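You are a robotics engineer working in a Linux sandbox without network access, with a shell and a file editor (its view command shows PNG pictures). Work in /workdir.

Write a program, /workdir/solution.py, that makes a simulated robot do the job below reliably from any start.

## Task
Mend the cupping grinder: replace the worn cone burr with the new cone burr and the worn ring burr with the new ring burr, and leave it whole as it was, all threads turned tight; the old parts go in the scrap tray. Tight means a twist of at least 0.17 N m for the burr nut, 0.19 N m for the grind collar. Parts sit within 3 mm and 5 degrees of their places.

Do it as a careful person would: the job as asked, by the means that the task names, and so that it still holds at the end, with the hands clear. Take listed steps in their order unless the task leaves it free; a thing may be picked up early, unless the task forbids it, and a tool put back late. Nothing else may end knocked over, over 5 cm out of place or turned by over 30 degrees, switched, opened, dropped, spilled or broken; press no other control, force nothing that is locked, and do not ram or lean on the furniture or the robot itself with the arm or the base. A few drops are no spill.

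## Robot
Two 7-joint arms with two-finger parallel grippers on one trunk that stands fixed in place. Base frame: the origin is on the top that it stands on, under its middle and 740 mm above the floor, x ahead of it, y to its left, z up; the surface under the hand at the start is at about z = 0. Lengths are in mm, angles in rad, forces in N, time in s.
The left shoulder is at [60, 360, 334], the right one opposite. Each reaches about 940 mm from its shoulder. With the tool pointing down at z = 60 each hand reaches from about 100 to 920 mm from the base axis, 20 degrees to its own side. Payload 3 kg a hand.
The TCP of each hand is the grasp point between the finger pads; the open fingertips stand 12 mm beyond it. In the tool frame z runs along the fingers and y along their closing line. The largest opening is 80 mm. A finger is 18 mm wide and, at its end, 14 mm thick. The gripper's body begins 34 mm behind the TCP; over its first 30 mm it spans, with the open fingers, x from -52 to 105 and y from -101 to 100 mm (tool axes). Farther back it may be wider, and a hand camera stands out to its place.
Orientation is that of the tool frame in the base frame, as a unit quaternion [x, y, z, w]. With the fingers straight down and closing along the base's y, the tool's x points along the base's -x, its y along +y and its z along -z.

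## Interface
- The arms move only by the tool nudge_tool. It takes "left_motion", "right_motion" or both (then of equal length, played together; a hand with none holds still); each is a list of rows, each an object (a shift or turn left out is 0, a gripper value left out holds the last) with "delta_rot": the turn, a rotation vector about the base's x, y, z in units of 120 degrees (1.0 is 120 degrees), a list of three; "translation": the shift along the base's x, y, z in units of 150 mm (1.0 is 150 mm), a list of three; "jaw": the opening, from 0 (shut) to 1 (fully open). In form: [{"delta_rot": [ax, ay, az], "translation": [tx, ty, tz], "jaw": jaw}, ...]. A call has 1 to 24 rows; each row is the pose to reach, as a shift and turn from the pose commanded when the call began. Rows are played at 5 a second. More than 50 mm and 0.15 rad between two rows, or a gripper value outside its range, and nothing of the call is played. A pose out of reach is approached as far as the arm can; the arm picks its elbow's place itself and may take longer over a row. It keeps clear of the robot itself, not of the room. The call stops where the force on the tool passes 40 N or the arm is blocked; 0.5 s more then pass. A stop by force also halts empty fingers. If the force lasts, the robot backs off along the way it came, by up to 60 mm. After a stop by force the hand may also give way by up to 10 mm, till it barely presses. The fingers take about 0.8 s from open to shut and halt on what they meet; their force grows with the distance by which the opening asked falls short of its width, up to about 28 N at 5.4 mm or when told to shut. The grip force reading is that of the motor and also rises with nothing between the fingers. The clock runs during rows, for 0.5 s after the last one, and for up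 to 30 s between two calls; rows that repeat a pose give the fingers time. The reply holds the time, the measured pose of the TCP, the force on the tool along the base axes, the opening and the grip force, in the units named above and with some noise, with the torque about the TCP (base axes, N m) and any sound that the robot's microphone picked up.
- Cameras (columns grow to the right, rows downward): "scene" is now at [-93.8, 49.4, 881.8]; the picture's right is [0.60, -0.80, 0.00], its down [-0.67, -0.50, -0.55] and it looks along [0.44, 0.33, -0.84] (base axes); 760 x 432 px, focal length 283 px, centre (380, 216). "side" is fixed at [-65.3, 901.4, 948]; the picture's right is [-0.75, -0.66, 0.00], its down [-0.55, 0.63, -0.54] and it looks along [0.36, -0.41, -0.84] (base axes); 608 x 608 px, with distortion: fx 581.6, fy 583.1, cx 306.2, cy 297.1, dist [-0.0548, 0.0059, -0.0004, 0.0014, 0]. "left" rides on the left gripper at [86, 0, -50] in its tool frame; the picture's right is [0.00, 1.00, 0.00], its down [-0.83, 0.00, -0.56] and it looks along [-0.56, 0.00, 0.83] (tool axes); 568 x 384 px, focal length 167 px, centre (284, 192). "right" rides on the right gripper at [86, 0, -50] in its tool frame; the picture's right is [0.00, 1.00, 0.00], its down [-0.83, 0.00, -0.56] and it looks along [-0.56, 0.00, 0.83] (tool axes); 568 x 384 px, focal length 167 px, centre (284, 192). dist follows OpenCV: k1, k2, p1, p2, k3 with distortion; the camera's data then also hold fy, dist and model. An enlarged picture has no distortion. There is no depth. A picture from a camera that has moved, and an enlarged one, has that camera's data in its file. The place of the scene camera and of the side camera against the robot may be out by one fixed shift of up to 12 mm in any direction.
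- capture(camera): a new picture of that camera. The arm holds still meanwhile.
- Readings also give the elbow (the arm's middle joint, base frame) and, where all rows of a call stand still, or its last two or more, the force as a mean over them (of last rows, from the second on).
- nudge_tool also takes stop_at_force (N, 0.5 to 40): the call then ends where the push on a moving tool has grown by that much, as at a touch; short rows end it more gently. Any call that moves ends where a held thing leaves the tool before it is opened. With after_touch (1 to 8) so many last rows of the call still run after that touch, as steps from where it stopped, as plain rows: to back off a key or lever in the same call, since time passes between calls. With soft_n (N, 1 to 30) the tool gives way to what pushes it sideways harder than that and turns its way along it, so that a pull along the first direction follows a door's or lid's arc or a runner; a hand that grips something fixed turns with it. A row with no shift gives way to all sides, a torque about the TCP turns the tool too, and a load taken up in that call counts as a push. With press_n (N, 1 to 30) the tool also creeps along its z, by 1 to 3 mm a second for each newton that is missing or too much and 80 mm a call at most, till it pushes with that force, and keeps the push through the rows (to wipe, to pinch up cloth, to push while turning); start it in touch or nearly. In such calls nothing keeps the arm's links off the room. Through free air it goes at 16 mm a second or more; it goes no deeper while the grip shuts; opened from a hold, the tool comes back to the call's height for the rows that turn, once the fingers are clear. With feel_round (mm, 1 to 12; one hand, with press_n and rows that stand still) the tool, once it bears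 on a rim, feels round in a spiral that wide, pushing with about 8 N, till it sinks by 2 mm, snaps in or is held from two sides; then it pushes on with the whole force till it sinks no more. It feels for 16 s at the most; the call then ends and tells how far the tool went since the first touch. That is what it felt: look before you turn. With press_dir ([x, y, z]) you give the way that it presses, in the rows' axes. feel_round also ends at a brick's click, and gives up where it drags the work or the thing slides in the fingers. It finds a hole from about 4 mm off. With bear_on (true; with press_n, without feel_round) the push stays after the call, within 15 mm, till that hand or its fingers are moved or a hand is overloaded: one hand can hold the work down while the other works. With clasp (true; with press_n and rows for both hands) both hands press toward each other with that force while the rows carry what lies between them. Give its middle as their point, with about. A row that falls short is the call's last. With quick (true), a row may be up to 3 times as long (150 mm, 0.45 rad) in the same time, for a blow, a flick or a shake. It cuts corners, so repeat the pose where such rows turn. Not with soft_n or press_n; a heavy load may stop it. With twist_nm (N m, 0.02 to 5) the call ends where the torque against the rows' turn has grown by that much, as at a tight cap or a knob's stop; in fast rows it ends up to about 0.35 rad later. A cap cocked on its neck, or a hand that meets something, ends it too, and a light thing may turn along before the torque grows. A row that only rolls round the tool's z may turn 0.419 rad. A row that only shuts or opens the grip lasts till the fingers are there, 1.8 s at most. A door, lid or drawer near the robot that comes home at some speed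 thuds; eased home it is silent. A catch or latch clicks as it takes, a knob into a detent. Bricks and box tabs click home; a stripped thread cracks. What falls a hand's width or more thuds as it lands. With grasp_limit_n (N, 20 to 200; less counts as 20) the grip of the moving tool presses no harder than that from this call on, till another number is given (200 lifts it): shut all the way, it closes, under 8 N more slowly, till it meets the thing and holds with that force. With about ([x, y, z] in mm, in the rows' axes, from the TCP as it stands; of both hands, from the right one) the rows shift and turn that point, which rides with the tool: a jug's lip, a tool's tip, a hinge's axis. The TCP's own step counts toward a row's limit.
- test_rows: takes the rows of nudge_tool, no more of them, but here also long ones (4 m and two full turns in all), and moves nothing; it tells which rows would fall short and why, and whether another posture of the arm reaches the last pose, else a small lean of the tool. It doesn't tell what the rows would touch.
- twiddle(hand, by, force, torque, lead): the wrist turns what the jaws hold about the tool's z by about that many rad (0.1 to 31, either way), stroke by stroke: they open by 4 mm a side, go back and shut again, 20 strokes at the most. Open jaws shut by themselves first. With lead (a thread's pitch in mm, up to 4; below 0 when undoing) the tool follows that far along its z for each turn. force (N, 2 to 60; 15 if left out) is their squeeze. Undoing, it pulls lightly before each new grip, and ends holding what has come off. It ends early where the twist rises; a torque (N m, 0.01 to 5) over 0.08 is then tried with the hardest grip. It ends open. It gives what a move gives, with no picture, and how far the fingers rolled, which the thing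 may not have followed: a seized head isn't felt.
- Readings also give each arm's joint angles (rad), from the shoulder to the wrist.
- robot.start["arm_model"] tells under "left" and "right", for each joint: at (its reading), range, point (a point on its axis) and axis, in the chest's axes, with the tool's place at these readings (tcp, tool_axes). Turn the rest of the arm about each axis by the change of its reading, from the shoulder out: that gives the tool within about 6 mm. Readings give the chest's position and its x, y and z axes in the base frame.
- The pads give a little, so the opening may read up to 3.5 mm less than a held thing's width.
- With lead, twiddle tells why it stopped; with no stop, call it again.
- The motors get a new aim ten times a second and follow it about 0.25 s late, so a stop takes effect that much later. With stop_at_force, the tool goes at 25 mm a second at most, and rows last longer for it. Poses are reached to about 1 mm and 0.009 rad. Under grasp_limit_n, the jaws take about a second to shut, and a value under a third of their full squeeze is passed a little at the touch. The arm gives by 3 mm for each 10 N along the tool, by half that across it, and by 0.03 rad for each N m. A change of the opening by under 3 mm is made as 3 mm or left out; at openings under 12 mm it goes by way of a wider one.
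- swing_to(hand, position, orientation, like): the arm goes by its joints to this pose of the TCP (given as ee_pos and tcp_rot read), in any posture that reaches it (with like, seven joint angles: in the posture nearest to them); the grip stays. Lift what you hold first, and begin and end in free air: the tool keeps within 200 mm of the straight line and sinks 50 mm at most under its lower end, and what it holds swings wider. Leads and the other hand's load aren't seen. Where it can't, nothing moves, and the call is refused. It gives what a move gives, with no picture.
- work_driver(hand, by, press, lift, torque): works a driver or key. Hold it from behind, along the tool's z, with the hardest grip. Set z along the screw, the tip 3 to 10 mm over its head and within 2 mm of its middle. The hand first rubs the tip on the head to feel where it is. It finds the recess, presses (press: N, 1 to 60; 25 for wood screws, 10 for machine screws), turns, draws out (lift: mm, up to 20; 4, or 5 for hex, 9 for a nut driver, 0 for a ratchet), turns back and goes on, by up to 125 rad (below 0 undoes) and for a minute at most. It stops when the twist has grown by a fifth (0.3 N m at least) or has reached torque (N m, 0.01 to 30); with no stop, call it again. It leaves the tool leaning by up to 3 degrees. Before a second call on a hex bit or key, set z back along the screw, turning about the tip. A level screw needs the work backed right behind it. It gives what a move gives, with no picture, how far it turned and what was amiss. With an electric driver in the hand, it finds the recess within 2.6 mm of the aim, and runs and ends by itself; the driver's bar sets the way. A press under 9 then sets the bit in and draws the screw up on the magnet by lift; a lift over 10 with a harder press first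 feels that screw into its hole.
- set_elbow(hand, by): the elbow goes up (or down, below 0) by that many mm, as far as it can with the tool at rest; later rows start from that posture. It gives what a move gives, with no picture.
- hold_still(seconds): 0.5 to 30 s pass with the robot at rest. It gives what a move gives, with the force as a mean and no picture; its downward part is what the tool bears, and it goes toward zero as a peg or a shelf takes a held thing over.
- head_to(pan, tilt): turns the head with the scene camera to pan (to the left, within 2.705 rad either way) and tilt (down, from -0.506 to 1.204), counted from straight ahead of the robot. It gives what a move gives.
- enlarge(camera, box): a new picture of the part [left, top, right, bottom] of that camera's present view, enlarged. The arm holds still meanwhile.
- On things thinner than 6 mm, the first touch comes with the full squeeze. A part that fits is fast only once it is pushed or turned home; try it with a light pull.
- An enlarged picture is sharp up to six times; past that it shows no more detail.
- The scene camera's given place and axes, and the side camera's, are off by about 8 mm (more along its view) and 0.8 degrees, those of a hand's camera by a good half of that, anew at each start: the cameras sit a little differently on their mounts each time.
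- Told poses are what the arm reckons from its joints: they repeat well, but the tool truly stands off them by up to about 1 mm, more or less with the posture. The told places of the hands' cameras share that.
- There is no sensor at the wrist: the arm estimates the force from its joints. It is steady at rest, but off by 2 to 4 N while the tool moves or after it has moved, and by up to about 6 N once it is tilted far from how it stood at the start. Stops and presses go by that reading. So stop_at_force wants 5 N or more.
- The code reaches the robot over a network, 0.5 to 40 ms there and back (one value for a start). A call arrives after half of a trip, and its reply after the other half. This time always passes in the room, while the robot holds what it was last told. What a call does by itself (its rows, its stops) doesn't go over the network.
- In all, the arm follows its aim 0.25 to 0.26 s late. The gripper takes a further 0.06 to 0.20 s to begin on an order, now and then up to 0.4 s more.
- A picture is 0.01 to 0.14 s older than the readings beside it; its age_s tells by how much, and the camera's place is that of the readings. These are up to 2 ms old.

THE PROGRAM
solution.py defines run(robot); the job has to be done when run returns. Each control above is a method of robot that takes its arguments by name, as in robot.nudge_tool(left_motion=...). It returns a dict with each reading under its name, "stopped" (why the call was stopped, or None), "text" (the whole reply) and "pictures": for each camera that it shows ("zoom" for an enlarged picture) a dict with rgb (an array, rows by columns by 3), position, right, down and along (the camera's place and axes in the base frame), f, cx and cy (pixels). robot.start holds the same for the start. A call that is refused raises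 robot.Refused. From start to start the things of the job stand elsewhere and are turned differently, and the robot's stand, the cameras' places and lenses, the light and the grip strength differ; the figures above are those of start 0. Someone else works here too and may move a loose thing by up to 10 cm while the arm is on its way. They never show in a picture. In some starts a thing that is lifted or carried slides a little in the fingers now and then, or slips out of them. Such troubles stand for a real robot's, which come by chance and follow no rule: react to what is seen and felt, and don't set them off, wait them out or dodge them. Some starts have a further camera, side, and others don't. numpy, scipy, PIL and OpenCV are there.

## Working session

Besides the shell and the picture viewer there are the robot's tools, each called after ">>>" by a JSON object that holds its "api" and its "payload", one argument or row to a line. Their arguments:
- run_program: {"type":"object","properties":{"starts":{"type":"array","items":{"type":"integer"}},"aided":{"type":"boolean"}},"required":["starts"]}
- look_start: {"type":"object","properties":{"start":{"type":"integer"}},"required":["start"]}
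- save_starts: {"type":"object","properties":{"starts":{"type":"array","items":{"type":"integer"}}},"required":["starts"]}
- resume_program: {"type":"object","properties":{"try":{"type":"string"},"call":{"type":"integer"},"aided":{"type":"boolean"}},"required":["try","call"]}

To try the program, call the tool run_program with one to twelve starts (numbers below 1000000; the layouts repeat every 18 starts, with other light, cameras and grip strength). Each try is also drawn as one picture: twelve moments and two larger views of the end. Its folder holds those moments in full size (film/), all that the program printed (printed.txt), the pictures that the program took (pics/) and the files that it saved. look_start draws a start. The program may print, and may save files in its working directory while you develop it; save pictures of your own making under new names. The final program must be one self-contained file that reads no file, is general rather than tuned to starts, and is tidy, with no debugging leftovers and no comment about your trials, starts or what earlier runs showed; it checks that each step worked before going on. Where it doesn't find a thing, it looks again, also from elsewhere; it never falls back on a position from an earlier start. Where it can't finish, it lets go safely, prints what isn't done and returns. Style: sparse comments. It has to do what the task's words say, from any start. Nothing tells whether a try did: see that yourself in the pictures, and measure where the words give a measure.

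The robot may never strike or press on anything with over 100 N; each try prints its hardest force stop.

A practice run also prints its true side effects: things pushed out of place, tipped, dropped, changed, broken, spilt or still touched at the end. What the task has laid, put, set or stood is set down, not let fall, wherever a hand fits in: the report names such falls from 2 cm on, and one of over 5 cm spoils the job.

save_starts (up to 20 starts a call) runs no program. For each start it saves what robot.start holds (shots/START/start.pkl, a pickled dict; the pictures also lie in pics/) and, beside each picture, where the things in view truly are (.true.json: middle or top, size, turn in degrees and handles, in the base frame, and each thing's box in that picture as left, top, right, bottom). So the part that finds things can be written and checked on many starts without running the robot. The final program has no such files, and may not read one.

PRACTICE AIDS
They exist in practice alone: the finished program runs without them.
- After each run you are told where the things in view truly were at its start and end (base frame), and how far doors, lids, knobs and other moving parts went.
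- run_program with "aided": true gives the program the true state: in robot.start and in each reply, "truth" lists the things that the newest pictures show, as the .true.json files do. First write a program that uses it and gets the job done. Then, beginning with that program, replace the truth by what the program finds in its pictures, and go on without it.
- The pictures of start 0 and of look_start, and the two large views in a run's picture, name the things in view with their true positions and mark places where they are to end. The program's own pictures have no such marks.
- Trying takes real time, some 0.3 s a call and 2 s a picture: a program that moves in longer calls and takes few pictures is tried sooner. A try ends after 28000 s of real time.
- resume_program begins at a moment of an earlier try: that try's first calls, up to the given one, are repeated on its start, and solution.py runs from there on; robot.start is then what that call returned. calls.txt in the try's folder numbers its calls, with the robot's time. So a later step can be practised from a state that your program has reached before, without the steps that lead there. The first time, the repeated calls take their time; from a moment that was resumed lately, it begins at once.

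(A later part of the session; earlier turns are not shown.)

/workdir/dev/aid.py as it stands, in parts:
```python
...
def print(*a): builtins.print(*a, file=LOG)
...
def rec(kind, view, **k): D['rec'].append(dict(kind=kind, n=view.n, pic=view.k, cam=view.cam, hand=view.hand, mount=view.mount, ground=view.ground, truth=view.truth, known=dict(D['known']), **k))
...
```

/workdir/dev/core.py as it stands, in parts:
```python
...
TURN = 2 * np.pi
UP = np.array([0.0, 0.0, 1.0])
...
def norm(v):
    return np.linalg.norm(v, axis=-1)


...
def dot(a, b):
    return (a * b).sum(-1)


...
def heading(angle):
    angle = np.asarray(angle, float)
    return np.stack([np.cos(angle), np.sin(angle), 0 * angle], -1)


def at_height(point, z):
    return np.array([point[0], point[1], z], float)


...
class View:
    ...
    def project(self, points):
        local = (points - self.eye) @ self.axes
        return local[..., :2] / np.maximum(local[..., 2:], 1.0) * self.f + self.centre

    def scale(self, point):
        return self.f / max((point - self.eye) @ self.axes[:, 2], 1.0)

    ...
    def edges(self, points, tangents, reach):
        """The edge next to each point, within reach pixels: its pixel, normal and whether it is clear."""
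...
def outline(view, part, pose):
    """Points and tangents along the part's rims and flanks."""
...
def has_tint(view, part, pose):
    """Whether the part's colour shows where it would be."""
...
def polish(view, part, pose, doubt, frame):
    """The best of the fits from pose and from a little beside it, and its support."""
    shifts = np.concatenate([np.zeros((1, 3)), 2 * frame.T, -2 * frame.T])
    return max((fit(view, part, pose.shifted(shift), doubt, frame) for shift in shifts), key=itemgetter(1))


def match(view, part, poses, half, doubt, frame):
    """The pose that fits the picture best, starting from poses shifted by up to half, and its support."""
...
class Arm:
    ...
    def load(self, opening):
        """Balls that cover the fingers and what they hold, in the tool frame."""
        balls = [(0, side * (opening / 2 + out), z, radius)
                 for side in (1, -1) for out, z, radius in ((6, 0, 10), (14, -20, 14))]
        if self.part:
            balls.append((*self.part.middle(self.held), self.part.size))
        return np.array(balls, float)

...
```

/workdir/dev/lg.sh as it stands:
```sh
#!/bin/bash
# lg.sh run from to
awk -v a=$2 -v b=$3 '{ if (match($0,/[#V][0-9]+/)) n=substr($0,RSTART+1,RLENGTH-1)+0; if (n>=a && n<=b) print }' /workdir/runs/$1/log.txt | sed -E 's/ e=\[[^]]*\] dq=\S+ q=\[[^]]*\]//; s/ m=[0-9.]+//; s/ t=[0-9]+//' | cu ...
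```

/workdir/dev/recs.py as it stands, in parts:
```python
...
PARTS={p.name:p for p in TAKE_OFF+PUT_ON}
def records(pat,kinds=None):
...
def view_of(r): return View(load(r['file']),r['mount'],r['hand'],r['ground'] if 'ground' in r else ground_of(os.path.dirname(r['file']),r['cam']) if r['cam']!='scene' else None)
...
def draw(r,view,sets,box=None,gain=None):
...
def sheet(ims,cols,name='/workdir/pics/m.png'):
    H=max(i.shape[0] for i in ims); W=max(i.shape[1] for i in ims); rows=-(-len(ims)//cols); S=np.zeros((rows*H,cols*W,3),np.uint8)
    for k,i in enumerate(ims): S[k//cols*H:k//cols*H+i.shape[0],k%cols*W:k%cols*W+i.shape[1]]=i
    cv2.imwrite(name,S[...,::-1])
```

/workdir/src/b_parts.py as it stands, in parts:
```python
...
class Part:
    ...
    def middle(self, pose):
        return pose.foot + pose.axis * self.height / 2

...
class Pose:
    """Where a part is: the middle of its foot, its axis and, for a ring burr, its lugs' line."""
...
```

```bash
cd /workdir; dev/lg.sh 040_start500009 215 390 210 | head -150
```

```text
  #215 l n4 d=[0.0 0.0 4.0] rz=0.00 p=[356.1 100.4 171.4] yaw=0.89 tilt=0.00 F=[6.4 -1.4 -9.8] Tz=-0.06 o=22.0 g=44  
  #216 l n1 d=[-0.0 -0.0 -4.0] rz=0.00 p=[356.1 100.4 171.4] yaw=0.89 tilt=0.00 F=[3.3 1.8 0.3] Tz=-0.06 o=22.0 g=44  
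  #217 l n2 d=[0.0 0.0 0.0] rz=0.00 jaw=36 p=[355.1 100.2 171.5] yaw=0.88 tilt=0.00 F=[-0.1 0.0 -0.1] Tz=-0.07 o=35.9 g=0  
  #218 l n13 d=[0.0 0.0 0.0] rz=-4.97 p=[354.7 100.4 171.9] yaw=2.19 tilt=0.00 F=[-0.3 0.2 1.9] Tz=0.16 o=35.9 g=0  
  #219 l n1 d=[0.0 0.0 0.0] rz=-0.01 p=[354.9 100.5 171.6] yaw=2.20 tilt=0.00 F=[0.6 0.2 1.7] Tz=0.09 o=35.9 g=0  
  #220 l n2 d=[0.0 0.0 0.0] rz=0.00 jaw=0 p=[355.3 101.0 171.4] yaw=2.19 tilt=0.00 F=[2.0 1.6 1.6] Tz=0.06 o=22.0 g=44  
  #221 l n13 d=[0.0 0.0 1.0] rz=4.99 p=[355.6 100.6 172.4] yaw=0.91 tilt=0.00 F=[4.0 0.7 -0.3] Tz=-0.05 o=22.0 g=44  
  #222 l n4 d=[0.0 0.0 4.0] rz=0.00 p=[355.2 100.6 176.2] yaw=0.90 tilt=0.00 F=[0.3 -0.6 -0.1] Tz=-0.06 o=22.0 g=44  
  #223 l n3 d=[0.0 0.0 24.3] rz=0.00 p=[354.7 101.3 200.6] yaw=0.90 tilt=0.00 F=[-0.2 1.0 0.3] Tz=-0.16 o=22.0 g=44  
  V224 held burr nut s=0.97 moved=[0.7 0.1 -0.5] tilt=0.2 (was 0.2) err=[-0.0 -0.2 -0.6] [354.0 101.0 194.0] yaw=45 tilt=0 lug=-165
lay_aside ['left', ''] #224 real=650 cpu=63
  #225 l swing p=[377.9 137.0 280.6] yaw=1.19 tilt=0.03 F=[-0.3 1.7 0.6] Tz=-0.16 o=0.0 g=34 STOP stopped (left hand): the held thing left the tool; the commanded pose is now the measured one heard: thud, thud
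  TROUBLE something slipped from the left hand
recover ['burr nut'] #225 real=663 cpu=65
  #226 l n2 d=[0.0 0.0 0.0] rz=0.00 jaw=21 p=[377.9 136.8 279.0] yaw=1.19 tilt=0.04 F=[0.8 1.1 0.4] Tz=-0.09 o=20.9 g=0  
  #227 l n4 d=[0.1 1.8 50.0] rz=0.00 p=[377.3 138.6 328.8] yaw=1.19 tilt=0.03 F=[0.1 0.4 0.0] Tz=-0.09 o=20.9 g=0  
search_grinder ['burr nut', ''] #227 real=665 cpu=65
  #228 l swing p=[356.6 100.2 225.0] yaw=-0.00 tilt=0.00 F=[1.0 0.4 1.7] Tz=-0.07 o=20.9 g=0  
  #230 l swing p=[356.3 99.7 225.4] yaw=1.20 tilt=0.00 F=[0.2 0.1 -0.2] Tz=0.10 o=20.9 g=0  
  #232 l swing p=[356.4 99.5 225.2] yaw=3.10 tilt=0.00 F=[-0.4 1.3 1.2] Tz=-0.16 o=20.9 g=0  
  #234 l swing p=[356.7 99.9 225.7] yaw=-1.60 tilt=0.00 F=[0.7 0.0 1.2] Tz=-0.01 o=20.9 g=0  
search ['', '[377.7 135.9 267.7]'] #235 real=716 cpu=76
  #236 l swing p=[417.7 170.3 359.8] yaw=-3.04 tilt=0.00 F=[0.2 -0.4 -0.3] Tz=-0.06 o=20.9 g=0  
  V237 burr nut n=1331 half=18 s=0.00/0.3 got=None truth=[375.0 418.0 11.0] yaw=115 tilt=90 err=
  V239 burr nut n=728 half=18 s=0.00/0.3 got=None truth=[375.0 418.0 11.0] yaw=115 tilt=90 err=
  V242 burr nut n=3 half=18 s=0.00/0.3 got=None truth=unlisted err=
  V243 burr nut n=79 half=18 s=0.00/0.3 got=None truth=unlisted err=
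  V244 burr nut n=148 half=18 s=0.00/0.3 got=None truth=[375.0 418.0 11.0] yaw=115 tilt=90 err=
  #245 l swing p=[321.1 -48.6 359.8] yaw=-1.96 tilt=0.00 F=[0.7 0.0 0.3] Tz=0.01 o=20.9 g=0  
  V249 burr nut n=34 half=18 s=0.00/0.3 got=None truth=unlisted err=
  #251 l swing p=[326.1 122.1 360.5] yaw=0.24 tilt=0.00 F=[0.4 -0.5 0.7] Tz=0.06 o=20.9 g=0  
  V252 burr nut n=68 half=18 s=0.00/0.3 got=None truth=unlisted err=
  V253 burr nut n=139 half=18 s=0.00/0.3 got=None truth=[375.0 418.0 11.0] yaw=115 tilt=90 err=
  #254 l swing p=[237.0 -22.7 360.3] yaw=-0.12 tilt=0.00 F=[1.6 1.0 1.3] Tz=-0.08 o=20.9 g=0  
  #256 l swing p=[532.7 415.7 359.9] yaw=-1.70 tilt=0.01 F=[-0.9 -1.1 1.7] Tz=-0.08 o=20.9 g=0  
  #259 l swing p=[427.2 -212.9 359.4] yaw=2.63 tilt=0.00 F=[0.2 -0.2 0.6] Tz=-0.10 o=20.9 g=0  
  V260 burr nut n=68 half=18 s=0.00/0.3 got=None truth=unlisted err=
  #261 l swing p=[224.4 192.6 360.0] yaw=2.73 tilt=0.00 F=[-0.1 0.1 0.5] Tz=-0.06 o=20.9 g=0  
  V262 burr nut n=37 half=18 s=0.00/0.3 got=None truth=unlisted err=
  #263 l swing p=[501.0 -108.0 360.1] yaw=0.41 tilt=0.00 F=[0.4 0.4 0.4] Tz=-0.07 o=20.9 g=0  
  V265 burr nut n=35 half=18 s=0.00/0.3 got=None truth=unlisted err=
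  #266 l swing p=[470.8 538.4 422.6] yaw=-0.47 tilt=0.01 F=[1.3 -0.6 1.2] Tz=-0.05 o=20.9 g=0  
  #267 l swing p=[44.2 622.4 360.0] yaw=-1.36 tilt=0.00 F=[-0.5 0.4 0.4] Tz=0.01 o=20.9 g=0  
  V268 burr nut n=68 half=18 s=0.00/0.3 got=None truth=unlisted err=
  #269 l swing p=[372.9 392.7 365.9] yaw=-1.91 tilt=0.00 F=[0.8 0.7 -0.2] Tz=-0.15 o=20.9 g=0  
  #270 l swing p=[114.2 -6.7 360.1] yaw=-2.48 tilt=0.00 F=[0.4 0.0 0.7] Tz=-0.13 o=20.9 g=0  
  V271 burr nut n=1 half=18 s=0.00/0.3 got=None truth=unlisted err=
  #276 l swing p=[415.9 178.6 360.2] yaw=-2.82 tilt=0.00 F=[-0.6 0.3 0.6] Tz=-0.14 o=20.9 g=0  
  V277 burr nut n=1295 half=18 s=0.00/0.3 got=None truth=[375.0 418.0 11.0] yaw=115 tilt=90 err=
  V278 burr nut n=561 half=18 s=0.00/0.3 got=None truth=[375.0 418.0 11.0] yaw=115 tilt=90 err=
  V280 burr nut n=39 half=18 s=0.00/0.3 got=None truth=unlisted err=
  V281 burr nut n=241 half=18 s=0.00/0.3 got=None truth=[375.0 418.0 11.0] yaw=115 tilt=90 err=
  #282 l swing p=[342.0 -54.3 360.5] yaw=-1.65 tilt=0.00 F=[0.4 0.5 0.1] Tz=-0.07 o=20.9 g=0  
  #285 l swing p=[325.1 124.3 359.9] yaw=0.26 tilt=0.00 F=[-1.5 0.5 0.7] Tz=-0.10 o=20.9 g=0  
  V286 burr nut n=34 half=18 s=0.00/0.3 got=None truth=unlisted err=
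  #287 l swing p=[230.1 -45.8 359.7] yaw=-0.47 tilt=0.00 F=[-0.4 0.3 0.8] Tz=0.00 o=20.9 g=0  
  V288 burr nut n=68 half=18 s=0.00/0.3 got=None truth=unlisted err=
  #289 l swing p=[479.9 528.8 359.9] yaw=-1.27 tilt=0.00 F=[-1.0 0.2 0.2] Tz=-0.07 o=20.9 g=0  
  #292 l swing p=[508.9 322.3 399.8] yaw=-2.09 tilt=0.00 F=[0.6 0.8 0.1] Tz=-0.04 o=20.9 g=0  
  #293 l swing p=[418.4 -226.4 359.4] yaw=2.53 tilt=0.01 F=[0.0 -0.3 0.2] Tz=-0.09 o=20.9 g=0  
  V294 burr nut n=35 half=18 s=0.00/0.3 got=None truth=unlisted err=
  #295 l swing p=[507.3 411.5 400.3] yaw=-2.30 tilt=0.00 F=[0.7 0.2 -1.2] Tz=-0.16 o=20.9 g=0  
  #296 l swing p=[348.4 595.6 360.0] yaw=-1.57 tilt=0.00 F=[1.3 0.2 1.1] Tz=-0.05 o=20.9 g=0  
  V297 burr nut n=34 half=18 s=0.00/0.3 got=None truth=unlisted err=
  #298 l swing p=[599.2 371.2 398.9] yaw=-0.64 tilt=0.01 F=[0.0 0.8 1.0] Tz=-0.15 o=20.9 g=0  
  #299 l swing p=[609.0 -55.7 360.1] yaw=0.29 tilt=0.00 F=[-0.7 2.3 0.4] Tz=-0.02 o=20.9 g=0  
  #301 l swing p=[116.6 -33.7 360.0] yaw=0.14 tilt=0.01 F=[0.0 0.8 1.0] Tz=-0.11 o=20.9 g=0  
  V302 burr nut n=68 half=18 s=0.00/0.3 got=None truth=unlisted err=
  #303 l swing p=[387.4 389.1 368.8] yaw=-0.73 tilt=0.00 F=[0.9 0.7 1.5] Tz=-0.14 o=20.9 g=0  
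  #304 l swing p=[50.0 626.4 360.3] yaw=-1.58 tilt=0.00 F=[0.9 -0.1 1.2] Tz=-0.27 o=20.9 g=0  
  V305 burr nut n=34 half=18 s=0.00/0.3 got=None truth=unlisted err=
  V306 burr nut n=3080 half=18 s=0.51/0.3 got=[365.3 428.0 10.4] tilt=20 truth=[375.0 418.0 11.0] yaw=115 tilt=90 err=[-9.7 10.0 -0.6]
  V307 burr nut n=35 half=18 s=0.80/0.6 got=[375.8 420.8 10.8] tilt=90 truth=[375.0 418.0 11.0] yaw=115 tilt=90 err=[0.8 2.8 -0.2]
confirm ['burr nut', ''] #307 real=906 cpu=121
  #308 l swing p=[341.4 537.4 370.5] yaw=-2.31 tilt=0.02 F=[-0.2 0.5 1.3] Tz=-0.15 o=20.9 g=0  
  #309 l swing p=[417.5 168.8 359.8] yaw=-3.05 tilt=0.01 F=[0.0 1.2 1.3] Tz=-0.14 o=20.9 g=0  
  V310 burr nut n=3587 half=18 s=0.00/0.3 got=None truth=[375.0 418.0 11.0] yaw=115 tilt=90 err=
  V312 burr nut n=1777 half=18 s=0.00/0.3 got=None truth=[375.0 418.0 11.0] yaw=115 tilt=90 err=
  V315 burr nut n=2 half=18 s=0.00/0.3 got=None truth=unlisted err=
  #317 l swing p=[301.5 -36.1 360.2] yaw=-2.29 tilt=0.00 F=[0.8 0.2 -0.2] Tz=0.05 o=20.9 g=0  
  V322 burr nut n=99 half=18 s=0.00/0.3 got=None truth=unlisted err=
  V324 burr nut n=986 half=18 s=0.43/0.3 got=[430.1 -389.3 11.1] tilt=20 truth=unlisted err=
  V325 burr nut n=35 half=18 s=0.39/0.6 got=None truth=unlisted err=
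  #326 l swing p=[245.4 37.8 360.6] yaw=-1.74 tilt=0.00 F=[0.2 -0.1 0.5] Tz=-0.05 o=20.9 g=0  
  #328 l swing p=[296.9 -107.3 360.1] yaw=2.52 tilt=0.00 F=[-0.7 1.5 1.3] Tz=-0.03 o=20.9 g=0  
  #332 l swing p=[511.7 191.6 362.4] yaw=-2.48 tilt=0.01 F=[-0.8 0.4 1.2] Tz=-0.08 o=20.9 g=0  
  #333 l swing p=[469.2 524.4 360.4] yaw=-1.19 tilt=0.00 F=[-0.5 0.8 1.7] Tz=-0.12 o=20.9 g=0  
  #335 l swing p=[513.2 188.4 363.0] yaw=-0.64 tilt=0.00 F=[-0.3 0.7 0.7] Tz=-0.21 o=20.9 g=0  
  #336 l swing p=[297.5 -111.3 359.8] yaw=-0.09 tilt=0.00 F=[1.1 0.4 0.1] Tz=0.09 o=20.9 g=0  
  V337 burr nut n=98 half=18 s=0.00/0.3 got=None truth=unlisted err=
  V338 burr nut n=98 half=18 s=0.00/0.3 got=None truth=unlisted err=
  V339 burr nut n=1772 half=18 s=0.50/0.3 got=[424.5 -407.7 12.4] tilt=40 truth=unlisted err=
  V340 burr nut n=35 half=18 s=0.36/0.6 got=None truth=unlisted err=
  V339 burr nut n=1380 half=18 s=0.32/0.3 got=[453.9 -476.9 6.6] tilt=180 truth=unlisted err=
  V341 burr nut n=35 half=18 s=0.28/0.6 got=None truth=unlisted err=
  #342 l swing p=[544.5 -166.8 360.2] yaw=0.87 tilt=0.00 F=[-0.6 1.4 2.3] Tz=-0.03 o=20.9 g=0  
  V345 burr nut n=98 half=18 s=0.00/0.3 got=None truth=unlisted err=
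  #346 l swing p=[164.6 -97.6 570.1] yaw=-1.65 tilt=0.40 F=[-1.2 0.6 0.9] Tz=0.07 o=20.9 g=0  
  #346 REFUSED l [164.6 -97.6 570.1]->[-56.0 159.2 534.6] q=[1.37 -0.38 -0.13 1.93 0.30 1.40 -0.39]->[1.87 -1.32 -0.13 2.65 0.46 1.41 -2.40] None
  #347 l swing p=[25.4 28.6 581.1] yaw=-2.86 tilt=0.56 F=[0.1 0.0 1.6] Tz=-0.03 o=20.9 g=0  
  #348 l swing p=[-56.7 158.9 535.1] yaw=2.10 tilt=0.71 F=[-1.6 0.3 1.6] Tz=0.01 o=20.9 g=0  
  #349 l swing p=[-156.9 186.5 360.3] yaw=0.45 tilt=0.00 F=[1.5 0.3 1.4] Tz=0.00 o=20.9 g=0  
  V350 burr nut n=98 half=18 s=0.00/0.3 got=None truth=unlisted err=
  #351 l swing p=[-120.3 215.5 489.3] yaw=0.48 tilt=0.50 F=[-1.6 0.8 1.5] Tz=0.06 o=20.9 g=0  
  #352 l swing p=[121.4 120.8 458.6] yaw=1.69 tilt=0.37 F=[-0.4 0.6 2.0] Tz=-0.02 o=20.9 g=0  
  #353 l swing p=[315.6 315.7 426.7] yaw=2.92 tilt=0.25 F=[-0.5 0.6 1.9] Tz=-0.09 o=20.9 g=0  
  #354 l swing p=[210.3 581.1 393.1] yaw=-2.14 tilt=0.13 F=[0.5 0.1 1.0] Tz=-0.10 o=20.9 g=0  
  #355 l swing p=[-81.2 591.7 360.5] yaw=-0.90 tilt=0.00 F=[0.5 0.7 1.0] Tz=0.03 o=20.9 g=0  
  #357 l swing p=[225.1 650.8 448.6] yaw=-0.81 tilt=0.01 F=[0.3 1.1 1.9] Tz=0.00 o=20.9 g=0  
  #358 l swing p=[459.2 345.4 519.9] yaw=-0.74 tilt=0.00 F=[0.6 1.0 1.1] Tz=-0.08 o=20.9 g=0  
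  #359 l swing p=[560.1 37.9 493.5] yaw=-0.71 tilt=0.02 F=[0.4 -1.1 0.7] Tz=0.05 o=20.9 g=0  
  #360 l swing p=[401.3 -304.3 359.5] yaw=-0.67 tilt=0.00 F=[-0.7 0.0 2.2] Tz=0.15 o=20.9 g=0  
  V361 burr nut n=2563 half=18 s=0.66/0.3 got=[398.3 -529.0 9.2] tilt=91 truth=unlisted err=
  V362 burr nut n=35 half=18 s=0.48/0.6 got=None truth=unlisted err=
  V361 burr nut n=2171 half=18 s=0.59/0.3 got=[442.6 -557.0 9.8] tilt=90 truth=unlisted err=
  V363 burr nut n=35 half=18 s=0.48/0.6 got=None truth=unlisted err=
  V361 burr nut n=1877 half=18 s=0.46/0.3 got=[512.2 -504.7 12.6] tilt=90 truth=unlisted err=
  V364 burr nut n=35 half=18 s=0.49/0.6 got=None truth=unlisted err=
  V366 burr nut n=1 half=18 s=0.00/0.3 got=None truth=unlisted err=
  #367 l swing p=[552.2 26.6 492.2] yaw=-0.39 tilt=0.03 F=[-0.4 0.2 1.3] Tz=-0.02 o=20.9 g=0  
  #368 l swing p=[458.4 330.1 519.8] yaw=-0.07 tilt=0.00 F=[-1.4 1.3 0.1] Tz=-0.06 o=20.9 g=0  
  #369 l swing p=[311.0 722.9 504.5] yaw=0.57 tilt=0.01 F=[0.4 -0.3 0.4] Tz=-0.11 o=20.9 g=0  
  #370 l swing p=[-140.9 798.2 486.0] yaw=1.20 tilt=0.00 F=[0.7 0.8 0.7] Tz=-0.11 o=20.9 g=0  
  #371 r swing p=[121.7 -618.4 360.4] yaw=1.85 tilt=0.00 F=[-0.1 0.1 -0.4] Tz=-0.04 o=80.1 g=0  
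  #373 r swing p=[640.8 -537.0 360.0] yaw=0.34 tilt=0.00 F=[-0.9 0.6 -0.7] Tz=-0.17 o=80.1 g=0  
  V374 burr nut n=99 half=18 s=0.00/0.3 got=None truth=unlisted err=
  TROUBLE not found: burr nut
search_grinder ['burr nut', ''] #374 real=1191 cpu=218
  #375 r swing p=[439.5 -117.5 400.2] yaw=0.11 tilt=0.00 F=[-0.3 0.5 -0.1] Tz=-0.10 o=80.1 g=0  
  #376 r swing p=[356.3 100.3 225.7] yaw=0.00 tilt=0.00 F=[0.1 0.3 0.6] Tz=0.05 o=80.1 g=0  
  #378 r swing p=[356.8 99.9 225.7] yaw=1.60 tilt=0.00 F=[0.0 -0.1 -1.1] Tz=-0.13 o=80.1 g=0  
  #380 r swing p=[356.8 99.8 225.2] yaw=3.10 tilt=0.00 F=[-0.2 0.7 -2.0] Tz=-0.13 o=80.1 g=0  
  #382 r swing p=[357.2 99.3 225.5] yaw=-2.00 tilt=0.00 F=[-0.7 0.7 -0.2] Tz=0.03 o=80.1 g=0  
TRACE work:1757 > work:1624 > persist:1743 > persist:1618 > recover:1736 > g:1731 > recover:1612 > find_again:1273 > g:1731 > search:1250
Stopped because not found: burr nut. Not done: remove the burr nut, scrap the worn cone burr, install the new cone burr, install the burr nut, install the new ring burr, install the grind collar, install the be
  #384 r n2 d=[0.0 0.0 0.0] rz=0.00 jaw=80 p=[357.1 99.4 225.5] yaw=-2.00 tilt=0.00 F=[-0.6 0.6 -0.2] Tz=0.03 o=80.1 g=0  
  #385 r n4 d=[-0.0 -0.1 50.0] rz=0.00 p=[356.4 99.1 276.0] yaw=-2.00 tilt=0.00 F=[0.3 1.4 -1.1] Tz=-0.09 o=80.1 g=0  
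  #386 r swing p=[508.5 -363.4 358.4] yaw=2.44 tilt=0.04 F=[-0.2 0.8 0.3] Tz=-0.07 o=80.1 g=0  
  #387 r swing p=[243.2 -646.1 399.9] yaw=0.62 tilt=0.00 F=[0.5 1.4 0.4] Tz=-0.18 o=80.1 g=0  
  #388 r swing p=[-99.7 -710.7 472.1] yaw=-1.20 tilt=0.00 F=[0.0 0.5 -0.1] Tz=0.00 o=80.1 g=0  
  #389 l swing p=[-140.2 798.1 486.1] yaw=1.20 tilt=0.00 F=[-1.1 0.8 1.2] Tz=-0.01 o=20.9 g=0  
```

```bash
cd /workdir; cat dev/recs.py; ls runs/040_start500001/pics | head -5; python3 - <<'P'
import pickle
for r,ns in (('040_start500001',(395,396,453,454,498,499)),('040_start500009',(306,307,237,277))):
    R=pickle.load(open(f'runs/{r}/rec.pkl','rb'))
    for x in R:
        if x['n'] in ns: print(r,x['n'],x['pic'],x['kind'],x.get('s'))
P
```

```text
import sys,glob,pickle,os,json
sys.path.insert(0,'/workdir/dev')
from core import *
from v0 import load
np.set_printoptions(precision=2,suppress=True,linewidth=200)
PARTS={p.name:p for p in TAKE_OFF+PUT_ON}
def records(pat,kinds=None):
    for d in sorted(glob.glob('/workdir/runs/'+pat)):
        if not os.path.exists(d+'/rec.pkl'): continue
        files=[f for f in sorted(glob.glob(d+'/pics/*.png'),key=lambda f:int(os.path.basename(f).split('_')[0])) if not os.path.basename(f).startswith('000_')]
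        R=pickle.load(open(d+'/rec.pkl','rb')); mounts=pickle.load(open(d+'/mounts.pkl','rb')) if os.path.exists(d+'/mounts.pkl') else {r['cam']:r['mount'] for r in R if r['kind']=='mount'}
        for r in R:
            if r['kind']=='mount' or (kinds and r['kind'] not in kinds): continue
            r['run']=os.path.basename(d); r['file']=files[r['pic']-1]; r['cal']=r['mount'] is not None
            r['mount']=mounts.get(r['cam'],r['mount']); r['t']=next((t for t in r['truth'] if t['name']==r.get('part')),None)
            yield r
import functools
@functools.cache
def ground_of(d,cam): 
    im=load(f'{d}/000_{cam}.png')['rgb']; return np.median(im,(0,1))
def view_of(r): return View(load(r['file']),r['mount'],r['hand'],r['ground'] if 'ground' in r else ground_of(os.path.dirname(r['file']),r['cam']) if r['cam']!='scene' else None)
def true_pose(r):
    p=PARTS[r['part']]; return Pose(np.array(r['t']['centre'],float)-p.height/2*UP,lug=heading(np.radians(r['t']['yaw'])))
def draw(r,view,sets,box=None,gain=None):
    im=load(r['file'])['rgb'].astype(np.float32)
    if box is not None:
        c,rad=box; u=view.project(c); h=rad*view.scale(c); k=380/(2*h)
    else: u=view.size/2; k=1; h=None
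    W,H=(380,380) if h else view.size
    M=np.float32([[k,0,W/2-k*u[0]],[0,k,H/2-k*u[1]]]); im=cv2.warpAffine(im,M,(int(W),int(H)),flags=cv2.INTER_CUBIC)
    im=np.uint8(np.clip(255*(np.clip(im,0,255)/255)**(gain or 0.7),0,255)).copy()
    for pts,col in sets:
        for q in view.project(pts)@M[:,:2].T+M[:,2]: cv2.circle(im,(int(round(q[0]*4)),int(round(q[1]*4))),4,col,-1,cv2.LINE_AA,2)
    cv2.putText(im,f"{r['run'][-2:]} {r['n']}",(3,12),0,0.45,(255,255,0)); return im
def sheet(ims,cols,name='/workdir/pics/m.png'):
    H=max(i.shape[0] for i in ims); W=max(i.shape[1] for i in ims); rows=-(-len(ims)//cols); S=np.zeros((rows*H,cols*W,3),np.uint8)
    for k,i in enumerate(ims): S[k//cols*H:k//cols*H+i.shape[0],k%cols*W:k%cols*W+i.shape[1]]=i
    cv2.imwrite(name,S[...,::-1])
000_left.json
000_left.png
000_right.json
000_right.png
000_scene.json
040_start500001 395 68 part 0.518229367749705
040_start500001 396 69 part 0.40042876518060944
040_start500001 395 68 part 0.3515927941993574
040_start500001 395 68 part 0.3339547648796703
040_start500001 453 116 part 0.45552417600518325
040_start500001 454 117 part 0.28629604239980616
040_start500001 453 116 part 0.3602083373680931
040_start500001 453 116 part 0.2803561179114618
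040_start500001 498 155 part 0.5614051191282401
040_start500001 499 156 part 0.4024208251662359
040_start500001 498 155 part 0.40436116373469133
040_start500001 498 155 part 0.4187589821506917
040_start500009 237 56 part 0
040_start500009 277 84 part 0
040_start500009 306 100 part 0.5055296063771408
040_start500009 307 101 part 0.7954934385902519
```

```bash
cd /workdir; cat > dev/t1.py <<'P'
from recs import *
ims=[]
for pat,ns in (('040_start500001',(395,396,454,499)),('040_start500009',(306,307,237,277))):
    done=set()
    for r in records(pat,['part']):
        if r['n'] in ns and r['n'] not in done:
            done.add(r['n']); v=view_of(r); p=PARTS[r['part']]; c=np.array(r['t']['centre'],float)
            sets=[]
            if pat.endswith('01'):
                pose,s=polish(v,p,Pose(np.array([514.8,491.9,22]),-UP),(3,3,2,.03,.03,.1),np.eye(3)); print(r['n'],s,p.middle(pose),has_tint(v,p,pose))
                if r['n']!=396: sets=[(outline(v,p,pose)[0],(0,255,0))]
            ims.append(draw(r,v,sets,(c,45 if pat.endswith('01') else 80)))
sheet(ims,4)
P
cd dev; OMP_NUM_THREADS=1 python3 t1.py
```

```text
395 0.500064236499346 [514.5  492.26  12.91] True
396 0.4161856874304019 [514.35 492.37  13.19] True
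454 0.34386512539401387 [514.28 491.84  13.29] True
499 0.4591973188137449 [514.1  492.21  12.94] True
```

View /workdir/pics/m.png

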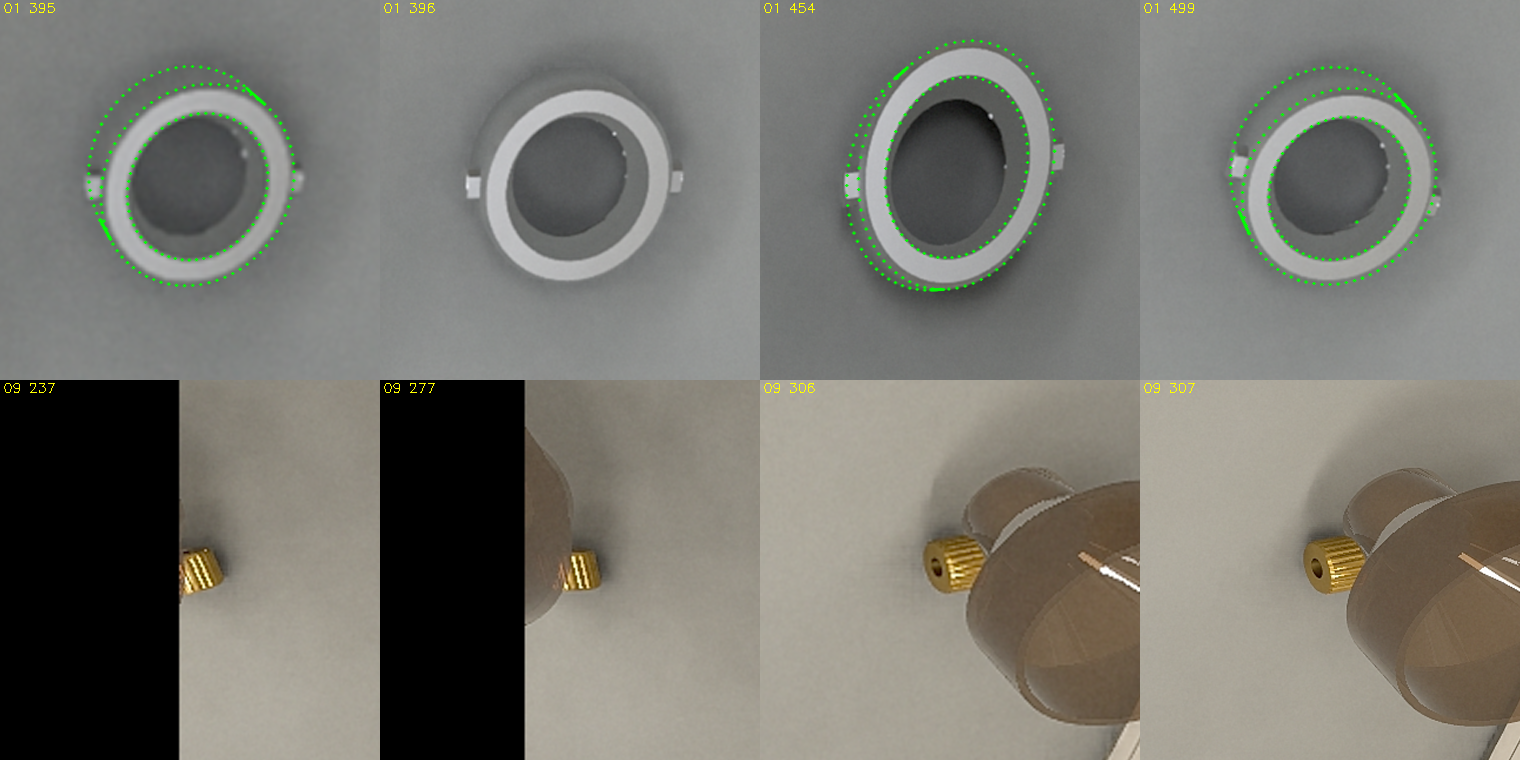

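```bash
cd /workdir; cat > dev/t2.py <<'P'
from recs import *
import collections
C=collections.defaultdict(set)
for r in records('0[2-4]*',['part']):
    t=r['t']
    if t and r['cam']!='scene' and r['half']==18 and r['need']>0.31 and r['poses'] and t['tilt'] and t['tilt']>8:
        if min(norm(np.array(t['centre'])[:2]-p[:2]) for p in r['places'])<30:
            C[(r['part'],int(round(t['tilt'],-1)))].add((r['run'],r['n'],round(r['s'],2)))
for k in sorted(C): 
    s=[x[2] for x in C[k]]; print(k,len(s),len({x[0] for x in C[k]}),'min %.2f med %.2f'%(min(s),np.median(s)),sorted({x[0] for x in C[k]})[:6])
P
cd dev; OMP_NUM_THREADS=1 python3 t2.py
```

```text
('bean hopper', 60) 3 1 min 0.45 med 0.51 ['038_start400021']
('burr nut', 90) 15 3 min 0.80 med 0.88 ['030_start82', '032_start142', '040_start500009']
('burr nut', 180) 27 4 min 0.00 med 0.84 ['028_start82', '029_start82', '030_start82', '032_start142']
('grind collar', 30) 3 1 min 0.35 med 0.56 ['028_start84']
('grind collar', 90) 18 1 min 0.53 med 0.76 ['039_start400032']
('new cone burr', 100) 4 1 min 0.75 med 0.80 ['038_start400022']
('new cone burr', 180) 5 1 min 0.32 med 0.58 ['038_start400022']
('new ring burr', 180) 3 1 min 0.29 med 0.40 ['040_start500001']
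```

```bash
cd /workdir; cat > dev/t3.py <<'P'
from recs import *
V=[]
for r in records('040_start500001',['part']):
    if r['n'] in (396,454,499): V.append((r,view_of(r)))
def circ(v,c,rad,z,reach):
    a=np.linspace(0,TURN,120,endpoint=False)
    c=np.array(c,float)
    for it in range(6):
        pts=at_height(c,z)+rad*heading(a); tg=heading(a+np.pi/2)
        e,n,cl=v.edges(pts,tg,max(reach*v.scale(pts[0]),1.5)); px=v.project(pts); miss=dot(e-px,n)
        S=np.column_stack([dot(v.project(pts+1e-3*m)-px,n)*1e3 for m in (np.eye(3)[0],np.eye(3)[1],heading(a))])
        w=cl/(1+(miss/2)**2); st=np.linalg.solve(S.T*w@S,S.T*w@miss); c[:2]+=st[:2]; rad+=st[2]; reach=max(reach*.7,.3)
    return c[:2],round(rad,2),round(float((cl*(abs(miss)<1)).mean()),2)
for r,v in V:
    print(r['n'],v.eye)
    print(' outer',circ(v,(514.8,491.9,0),21,22,1.5)); c,_,_=circ(v,(514.8,491.9,0),21,22,1.5)
    print(' inner',circ(v,(*c,0),16.3,22,1))
    for z in (6,8,10,12,14): print(' throat',z,circ(v,(*c,0),13,z,1))
P
cd dev; OMP_NUM_THREADS=1 python3 t3.py
```

```text
396 [426.26 570.88 408.7 ]
 outer (array([514.98, 491.86]), np.float64(20.83), 1.0)
 inner (array([515.03, 491.85]), np.float64(16.34), 1.0)
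 throat 6 (array([516.04, 490.86]), np.float64(13.66), 0.91)
 throat 8 (array([515.6 , 491.26]), np.float64(13.59), 0.9)
 throat 10 (array([515.15, 491.66]), np.float64(13.52), 0.9)
 throat 12 (array([514.7 , 492.05]), np.float64(13.45), 0.9)
 throat 14 (array([514.26, 492.45]), np.float64(13.39), 0.9)
454 [439.89 461.9  407.77]
 outer (array([514.87, 491.92]), np.float64(20.87), 1.0)
 inner (array([514.89, 491.92]), np.float64(16.41), 1.0)
 throat 6 (array([515.92, 492.37]), np.float64(13.57), 0.97)
 throat 8 (array([515.54, 492.22]), np.float64(13.51), 0.97)
 throat 10 (array([515.16, 492.06]), np.float64(13.44), 0.97)
 throat 12 (array([514.78, 491.91]), np.float64(13.37), 0.97)
 throat 14 (array([514.4 , 491.76]), np.float64(13.3), 0.97)
499 [399.91 566.78 407.48]
 outer (array([514.68, 491.72]), np.float64(20.8), 1.0)
 inner (array([514.73, 491.71]), np.float64(16.32), 1.0)
 throat 6 (array([516.14, 490.68]), np.float64(13.49), 0.75)
 throat 8 (array([515.59, 491.05]), np.float64(13.42), 0.84)
 throat 10 (array([515.01, 491.43]), np.float64(13.36), 0.82)
 throat 12 (array([514.44, 491.8 ]), np.float64(13.29), 0.82)
 throat 14 (array([513.85, 492.19]), np.float64(13.22), 0.84)
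```

```bash
cd /workdir; cat > dev/t4.py <<'P'
from recs import *
import collections,dataclasses,random,multiprocessing as mp
VAR={'old':({},),
 'B':(dict(profile=[(16.35,0),(20.85,0),(22,1.2),(22,22),(16.9,22),(13.4,11)],rims=[(22,22),(16.9,22),(22,1.2),(20.85,0),(16.35,0)]),),
 'C':(dict(profile=[(16.35,0),(20.85,0),(22,1.2),(22,22),(16.9,22),(13.4,11)],rims=[(22,22),(16.9,22),(22,1.2),(20.85,0),(16.35,0),(13.4,11)]),),
 'D':(dict(profile=[(16.35,0),(20.85,0),(22,1.2),(22,22),(16.9,22),(13.4,11)],rims=[(22,22),(16.9,22),(20.85,0),(16.35,0),(13.4,11)]),),
}
R=[]
for r in records('0[34]*',['part']):
    if 'ring' in r['part'] and r['cam']!='scene' and r['half']==18 and r['need']>0.31 and r['poses'] and r['run']>='035':
        t=r['t']; near=t and min(norm(np.array(t['centre'])[:2]-p[:2]) for p in r['places'])<25
        if near: k='inv' if (t['tilt'] or 0)>100 else 'grinder' if t['centre'][2]>100 else 'tray' if t['centre'][2]>13 else 'table'
        elif t and r['s']>0.36: k='false'
        else: continue
        r['k']=(r['part'][:4],k); R.append(r)
random.seed(0); random.shuffle(R); G=collections.defaultdict(list)
for r in R:
    if len(G[r['k']])<40: G[r['k']].append(r)
R=[r for k in G for r in G[k]]
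def f(r):
    v=view_of(r); out={}
    for name,(kw,) in VAR.items():
        p=dataclasses.replace(PARTS[r['part']],**kw)
        pose,s=match(v,p,[Pose(*x) for x in r['poses']],18,(3,3,2,0.03,0.03,0.1),np.eye(3))
        e=p.middle(pose)-r['t']['centre'] if pose else np.zeros(3)
        out[name]=(s,e,pose and np.degrees(pose.tilt))
    return r['k'],out
with mp.Pool(2) as P: O=P.map(f,R)
for k in sorted(G):
    for name in VAR:
        s=np.array([o[name][0] for kk,o in O if kk==k]); e=np.array([o[name][1] for kk,o in O if kk==k]); t=np.array([o[name][2] or 0 for kk,o in O if kk==k])
        print(k,name,len(s),'s min %.2f p10 %.2f med %.2f max %.2f'%(s.min(),np.percentile(s,10),np.median(s),s.max()),'' if k[1]=='false' else 'ez %.2f+-%.2f exy %.2f tilt med %.1f max %.1f'%(e[:,2].mean(),e[:,2].std(),norm(e[:,:2]).mean(),np.median(t),t.max()))
P
cd dev; time OMP_NUM_THREADS=1 python3 t4.py
```

```text
('new ', 'false') old 40 s min 0.36 p10 0.37 med 0.41 max 0.58 
('new ', 'false') B 40 s min 0.00 p10 0.33 med 0.40 max 0.50 
('new ', 'false') C 40 s min 0.00 p10 0.33 med 0.40 max 0.50 
('new ', 'false') D 40 s min 0.35 p10 0.36 med 0.40 max 0.58 
('new ', 'grinder') old 40 s min 0.52 p10 0.57 med 0.60 max 0.67 ez 0.23+-0.22 exy 0.83 tilt med 0.2 max 1.2
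('new ', 'grinder') B 40 s min 0.54 p10 0.56 med 0.61 max 0.68 ez 0.21+-0.22 exy 0.84 tilt med 0.2 max 0.6
('new ', 'grinder') C 40 s min 0.51 p10 0.53 med 0.58 max 0.64 ez 0.23+-0.22 exy 0.85 tilt med 0.3 max 1.8
('new ', 'grinder') D 40 s min 0.56 p10 0.59 med 0.64 max 0.71 ez 0.25+-0.23 exy 0.85 tilt med 0.2 max 0.8
('new ', 'inv') old 3 s min 0.29 p10 0.31 med 0.40 max 0.40 ez 4.16+-4.74 exy 4.06 tilt med 179.4 max 179.7
('new ', 'inv') B 3 s min 0.70 p10 0.70 med 0.71 max 0.71 ez 0.59+-0.36 exy 3.24 tilt med 179.4 max 179.4
('new ', 'inv') C 3 s min 0.71 p10 0.71 med 0.71 max 0.73 ez 0.49+-0.18 exy 3.19 tilt med 179.6 max 179.6
('new ', 'inv') D 3 s min 0.85 p10 0.85 med 0.86 max 0.86 ez 0.19+-0.56 exy 3.09 tilt med 179.6 max 179.7
('new ', 'table') old 40 s min 0.29 p10 0.71 med 0.83 max 0.91 ez -0.23+-2.26 exy 1.65 tilt med 0.7 max 89.8
('new ', 'table') B 40 s min 0.28 p10 0.70 med 0.85 max 0.96 ez 0.37+-2.36 exy 1.72 tilt med 0.2 max 90.0
('new ', 'table') C 40 s min 0.31 p10 0.67 med 0.81 max 0.92 ez 0.49+-2.34 exy 1.78 tilt med 0.2 max 91.5
('new ', 'table') D 40 s min 0.31 p10 0.70 med 0.86 max 0.92 ez 0.64+-2.47 exy 1.91 tilt med 0.2 max 90.9
('worn', 'grinder') old 40 s min 0.52 p10 0.57 med 0.61 max 0.67 ez 0.30+-0.32 exy 0.82 tilt med 0.5 max 1.2
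('worn', 'grinder') B 40 s min 0.54 p10 0.56 med 0.63 max 0.69 ez 0.22+-0.28 exy 0.83 tilt med 0.3 max 0.6
('worn', 'grinder') C 40 s min 0.50 p10 0.53 med 0.59 max 0.64 ez 0.23+-0.28 exy 0.82 tilt med 0.3 max 0.6
('worn', 'grinder') D 40 s min 0.56 p10 0.59 med 0.65 max 0.70 ez 0.25+-0.29 exy 0.82 tilt med 0.2 max 0.6
('worn', 'tray') old 40 s min 0.78 p10 0.84 med 0.86 max 0.90 ez -0.15+-0.31 exy 0.87 tilt med 0.6 max 0.8
('worn', 'tray') B 40 s min 0.84 p10 0.91 med 0.94 max 0.96 ez 0.09+-0.29 exy 0.84 tilt med 0.2 max 0.5
('worn', 'tray') C 40 s min 0.78 p10 0.84 med 0.88 max 0.91 ez 0.10+-0.29 exy 0.84 tilt med 0.2 max 0.5
('worn', 'tray') D 40 s min 0.81 p10 0.85 med 0.89 max 0.92 ez 0.19+-0.30 exy 0.86 tilt med 0.2 max 0.5
real	1m48.042s
user	3m30.541s
sys	0m0.534s
```

```bash
cd /workdir; cat dev/res.py; echo ------; cat dev/fk.sh; ls dev; echo; for f in runs/0{2[5-9],3*,4*}_start*/log.txt; do grep -H "^recover" $f | sed -E "s/runs.//; s/.log.txt//; s/real.*//"; done 2>/dev/null | awk -F"'" '{print $2}' | sort | uniq -c
```

```text
RUN, STATE, PART = '028_start82', 271, NUT
def main(robot):
    job = restore(robot, RUN, STATE); r = job.room
    for a in r.arms: a.target = a.position, a.rot
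    r.active = min(r.arms, key=lambda a: -abs(a.joints - a.parked).max())
    job.survey = lambda: None
    r.poses.pop(PART, None)
    job.find_again(PART, r.active.position)
    job.steps = job.steps[:1]
    job.work()
------
#!/bin/bash
cd /workdir/dev; export OMP_NUM_THREADS=1; python3 fake.py 0 1 2 3 4 5 6 7 8 > /tmp/a.txt 2>&1 & python3 fake.py 9 10 11 12 13 14 15 16 17 > /tmp/b.txt 2>&1; wait; cat /tmp/a.txt /tmp/b.txt | tr -s ' '
aid.py
build.sh
chk.py
core.py
e1.py
e2.py
e3.py
e4.py
e5.py
e6.py
e7.py
e8.py
e9.py
fake.py
fk.sh
kin.py
lg.sh
m7.npy
mk.sh
mont.py
mounts.pkl
nut.py
off.py
pp.sh
recs.py
res.py
smoke.py
sub.py
sv.py
t1.py
t2.py
t3.py
t4.py
t_ba.py
t_base.py
t_block.py
t_cal.py
t_close.py
t_clut.py
t_col.py
t_col2.py
t_cost.py
t_dbg.py
t_dbg2.py
t_dbg3.py
t_dim.py
t_facts.py
t_find.py
t_find2.py
t_find3.py
t_find4.py
t_fore.py
t_fore2.py
t_held.py
t_held2.py
t_hop.py
t_hop2.py
t_keep.py
t_kin.py
t_leaf.py
t_look.py
t_lug.py
t_lug2.py
t_lug3.py
t_lug4.py
t_lug5.py
t_lying.py
t_m2.py
t_mast.py
t_noise.py
t_nut.py
t_nut2.py
t_nut3.py
t_park.py
t_prof.py
t_re.py
t_room.py
t_room2.py
t_room3.py
t_scene.py
t_show.py
t_show2.py
t_sup.py
t_sup2.py
t_tie.py
t_tint.py
t_tray.py
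t_tray2.py
t_tray3.py
t_v1.py
t_wall.py
t_wide.py
v0.py
xlib.py

      1 bean hopper
     22 burr nut
      6 grind collar
      2 hopper lid
     11 new cone burr
     36 new ring burr
     11 worn cone burr
      2 worn ring burr
```

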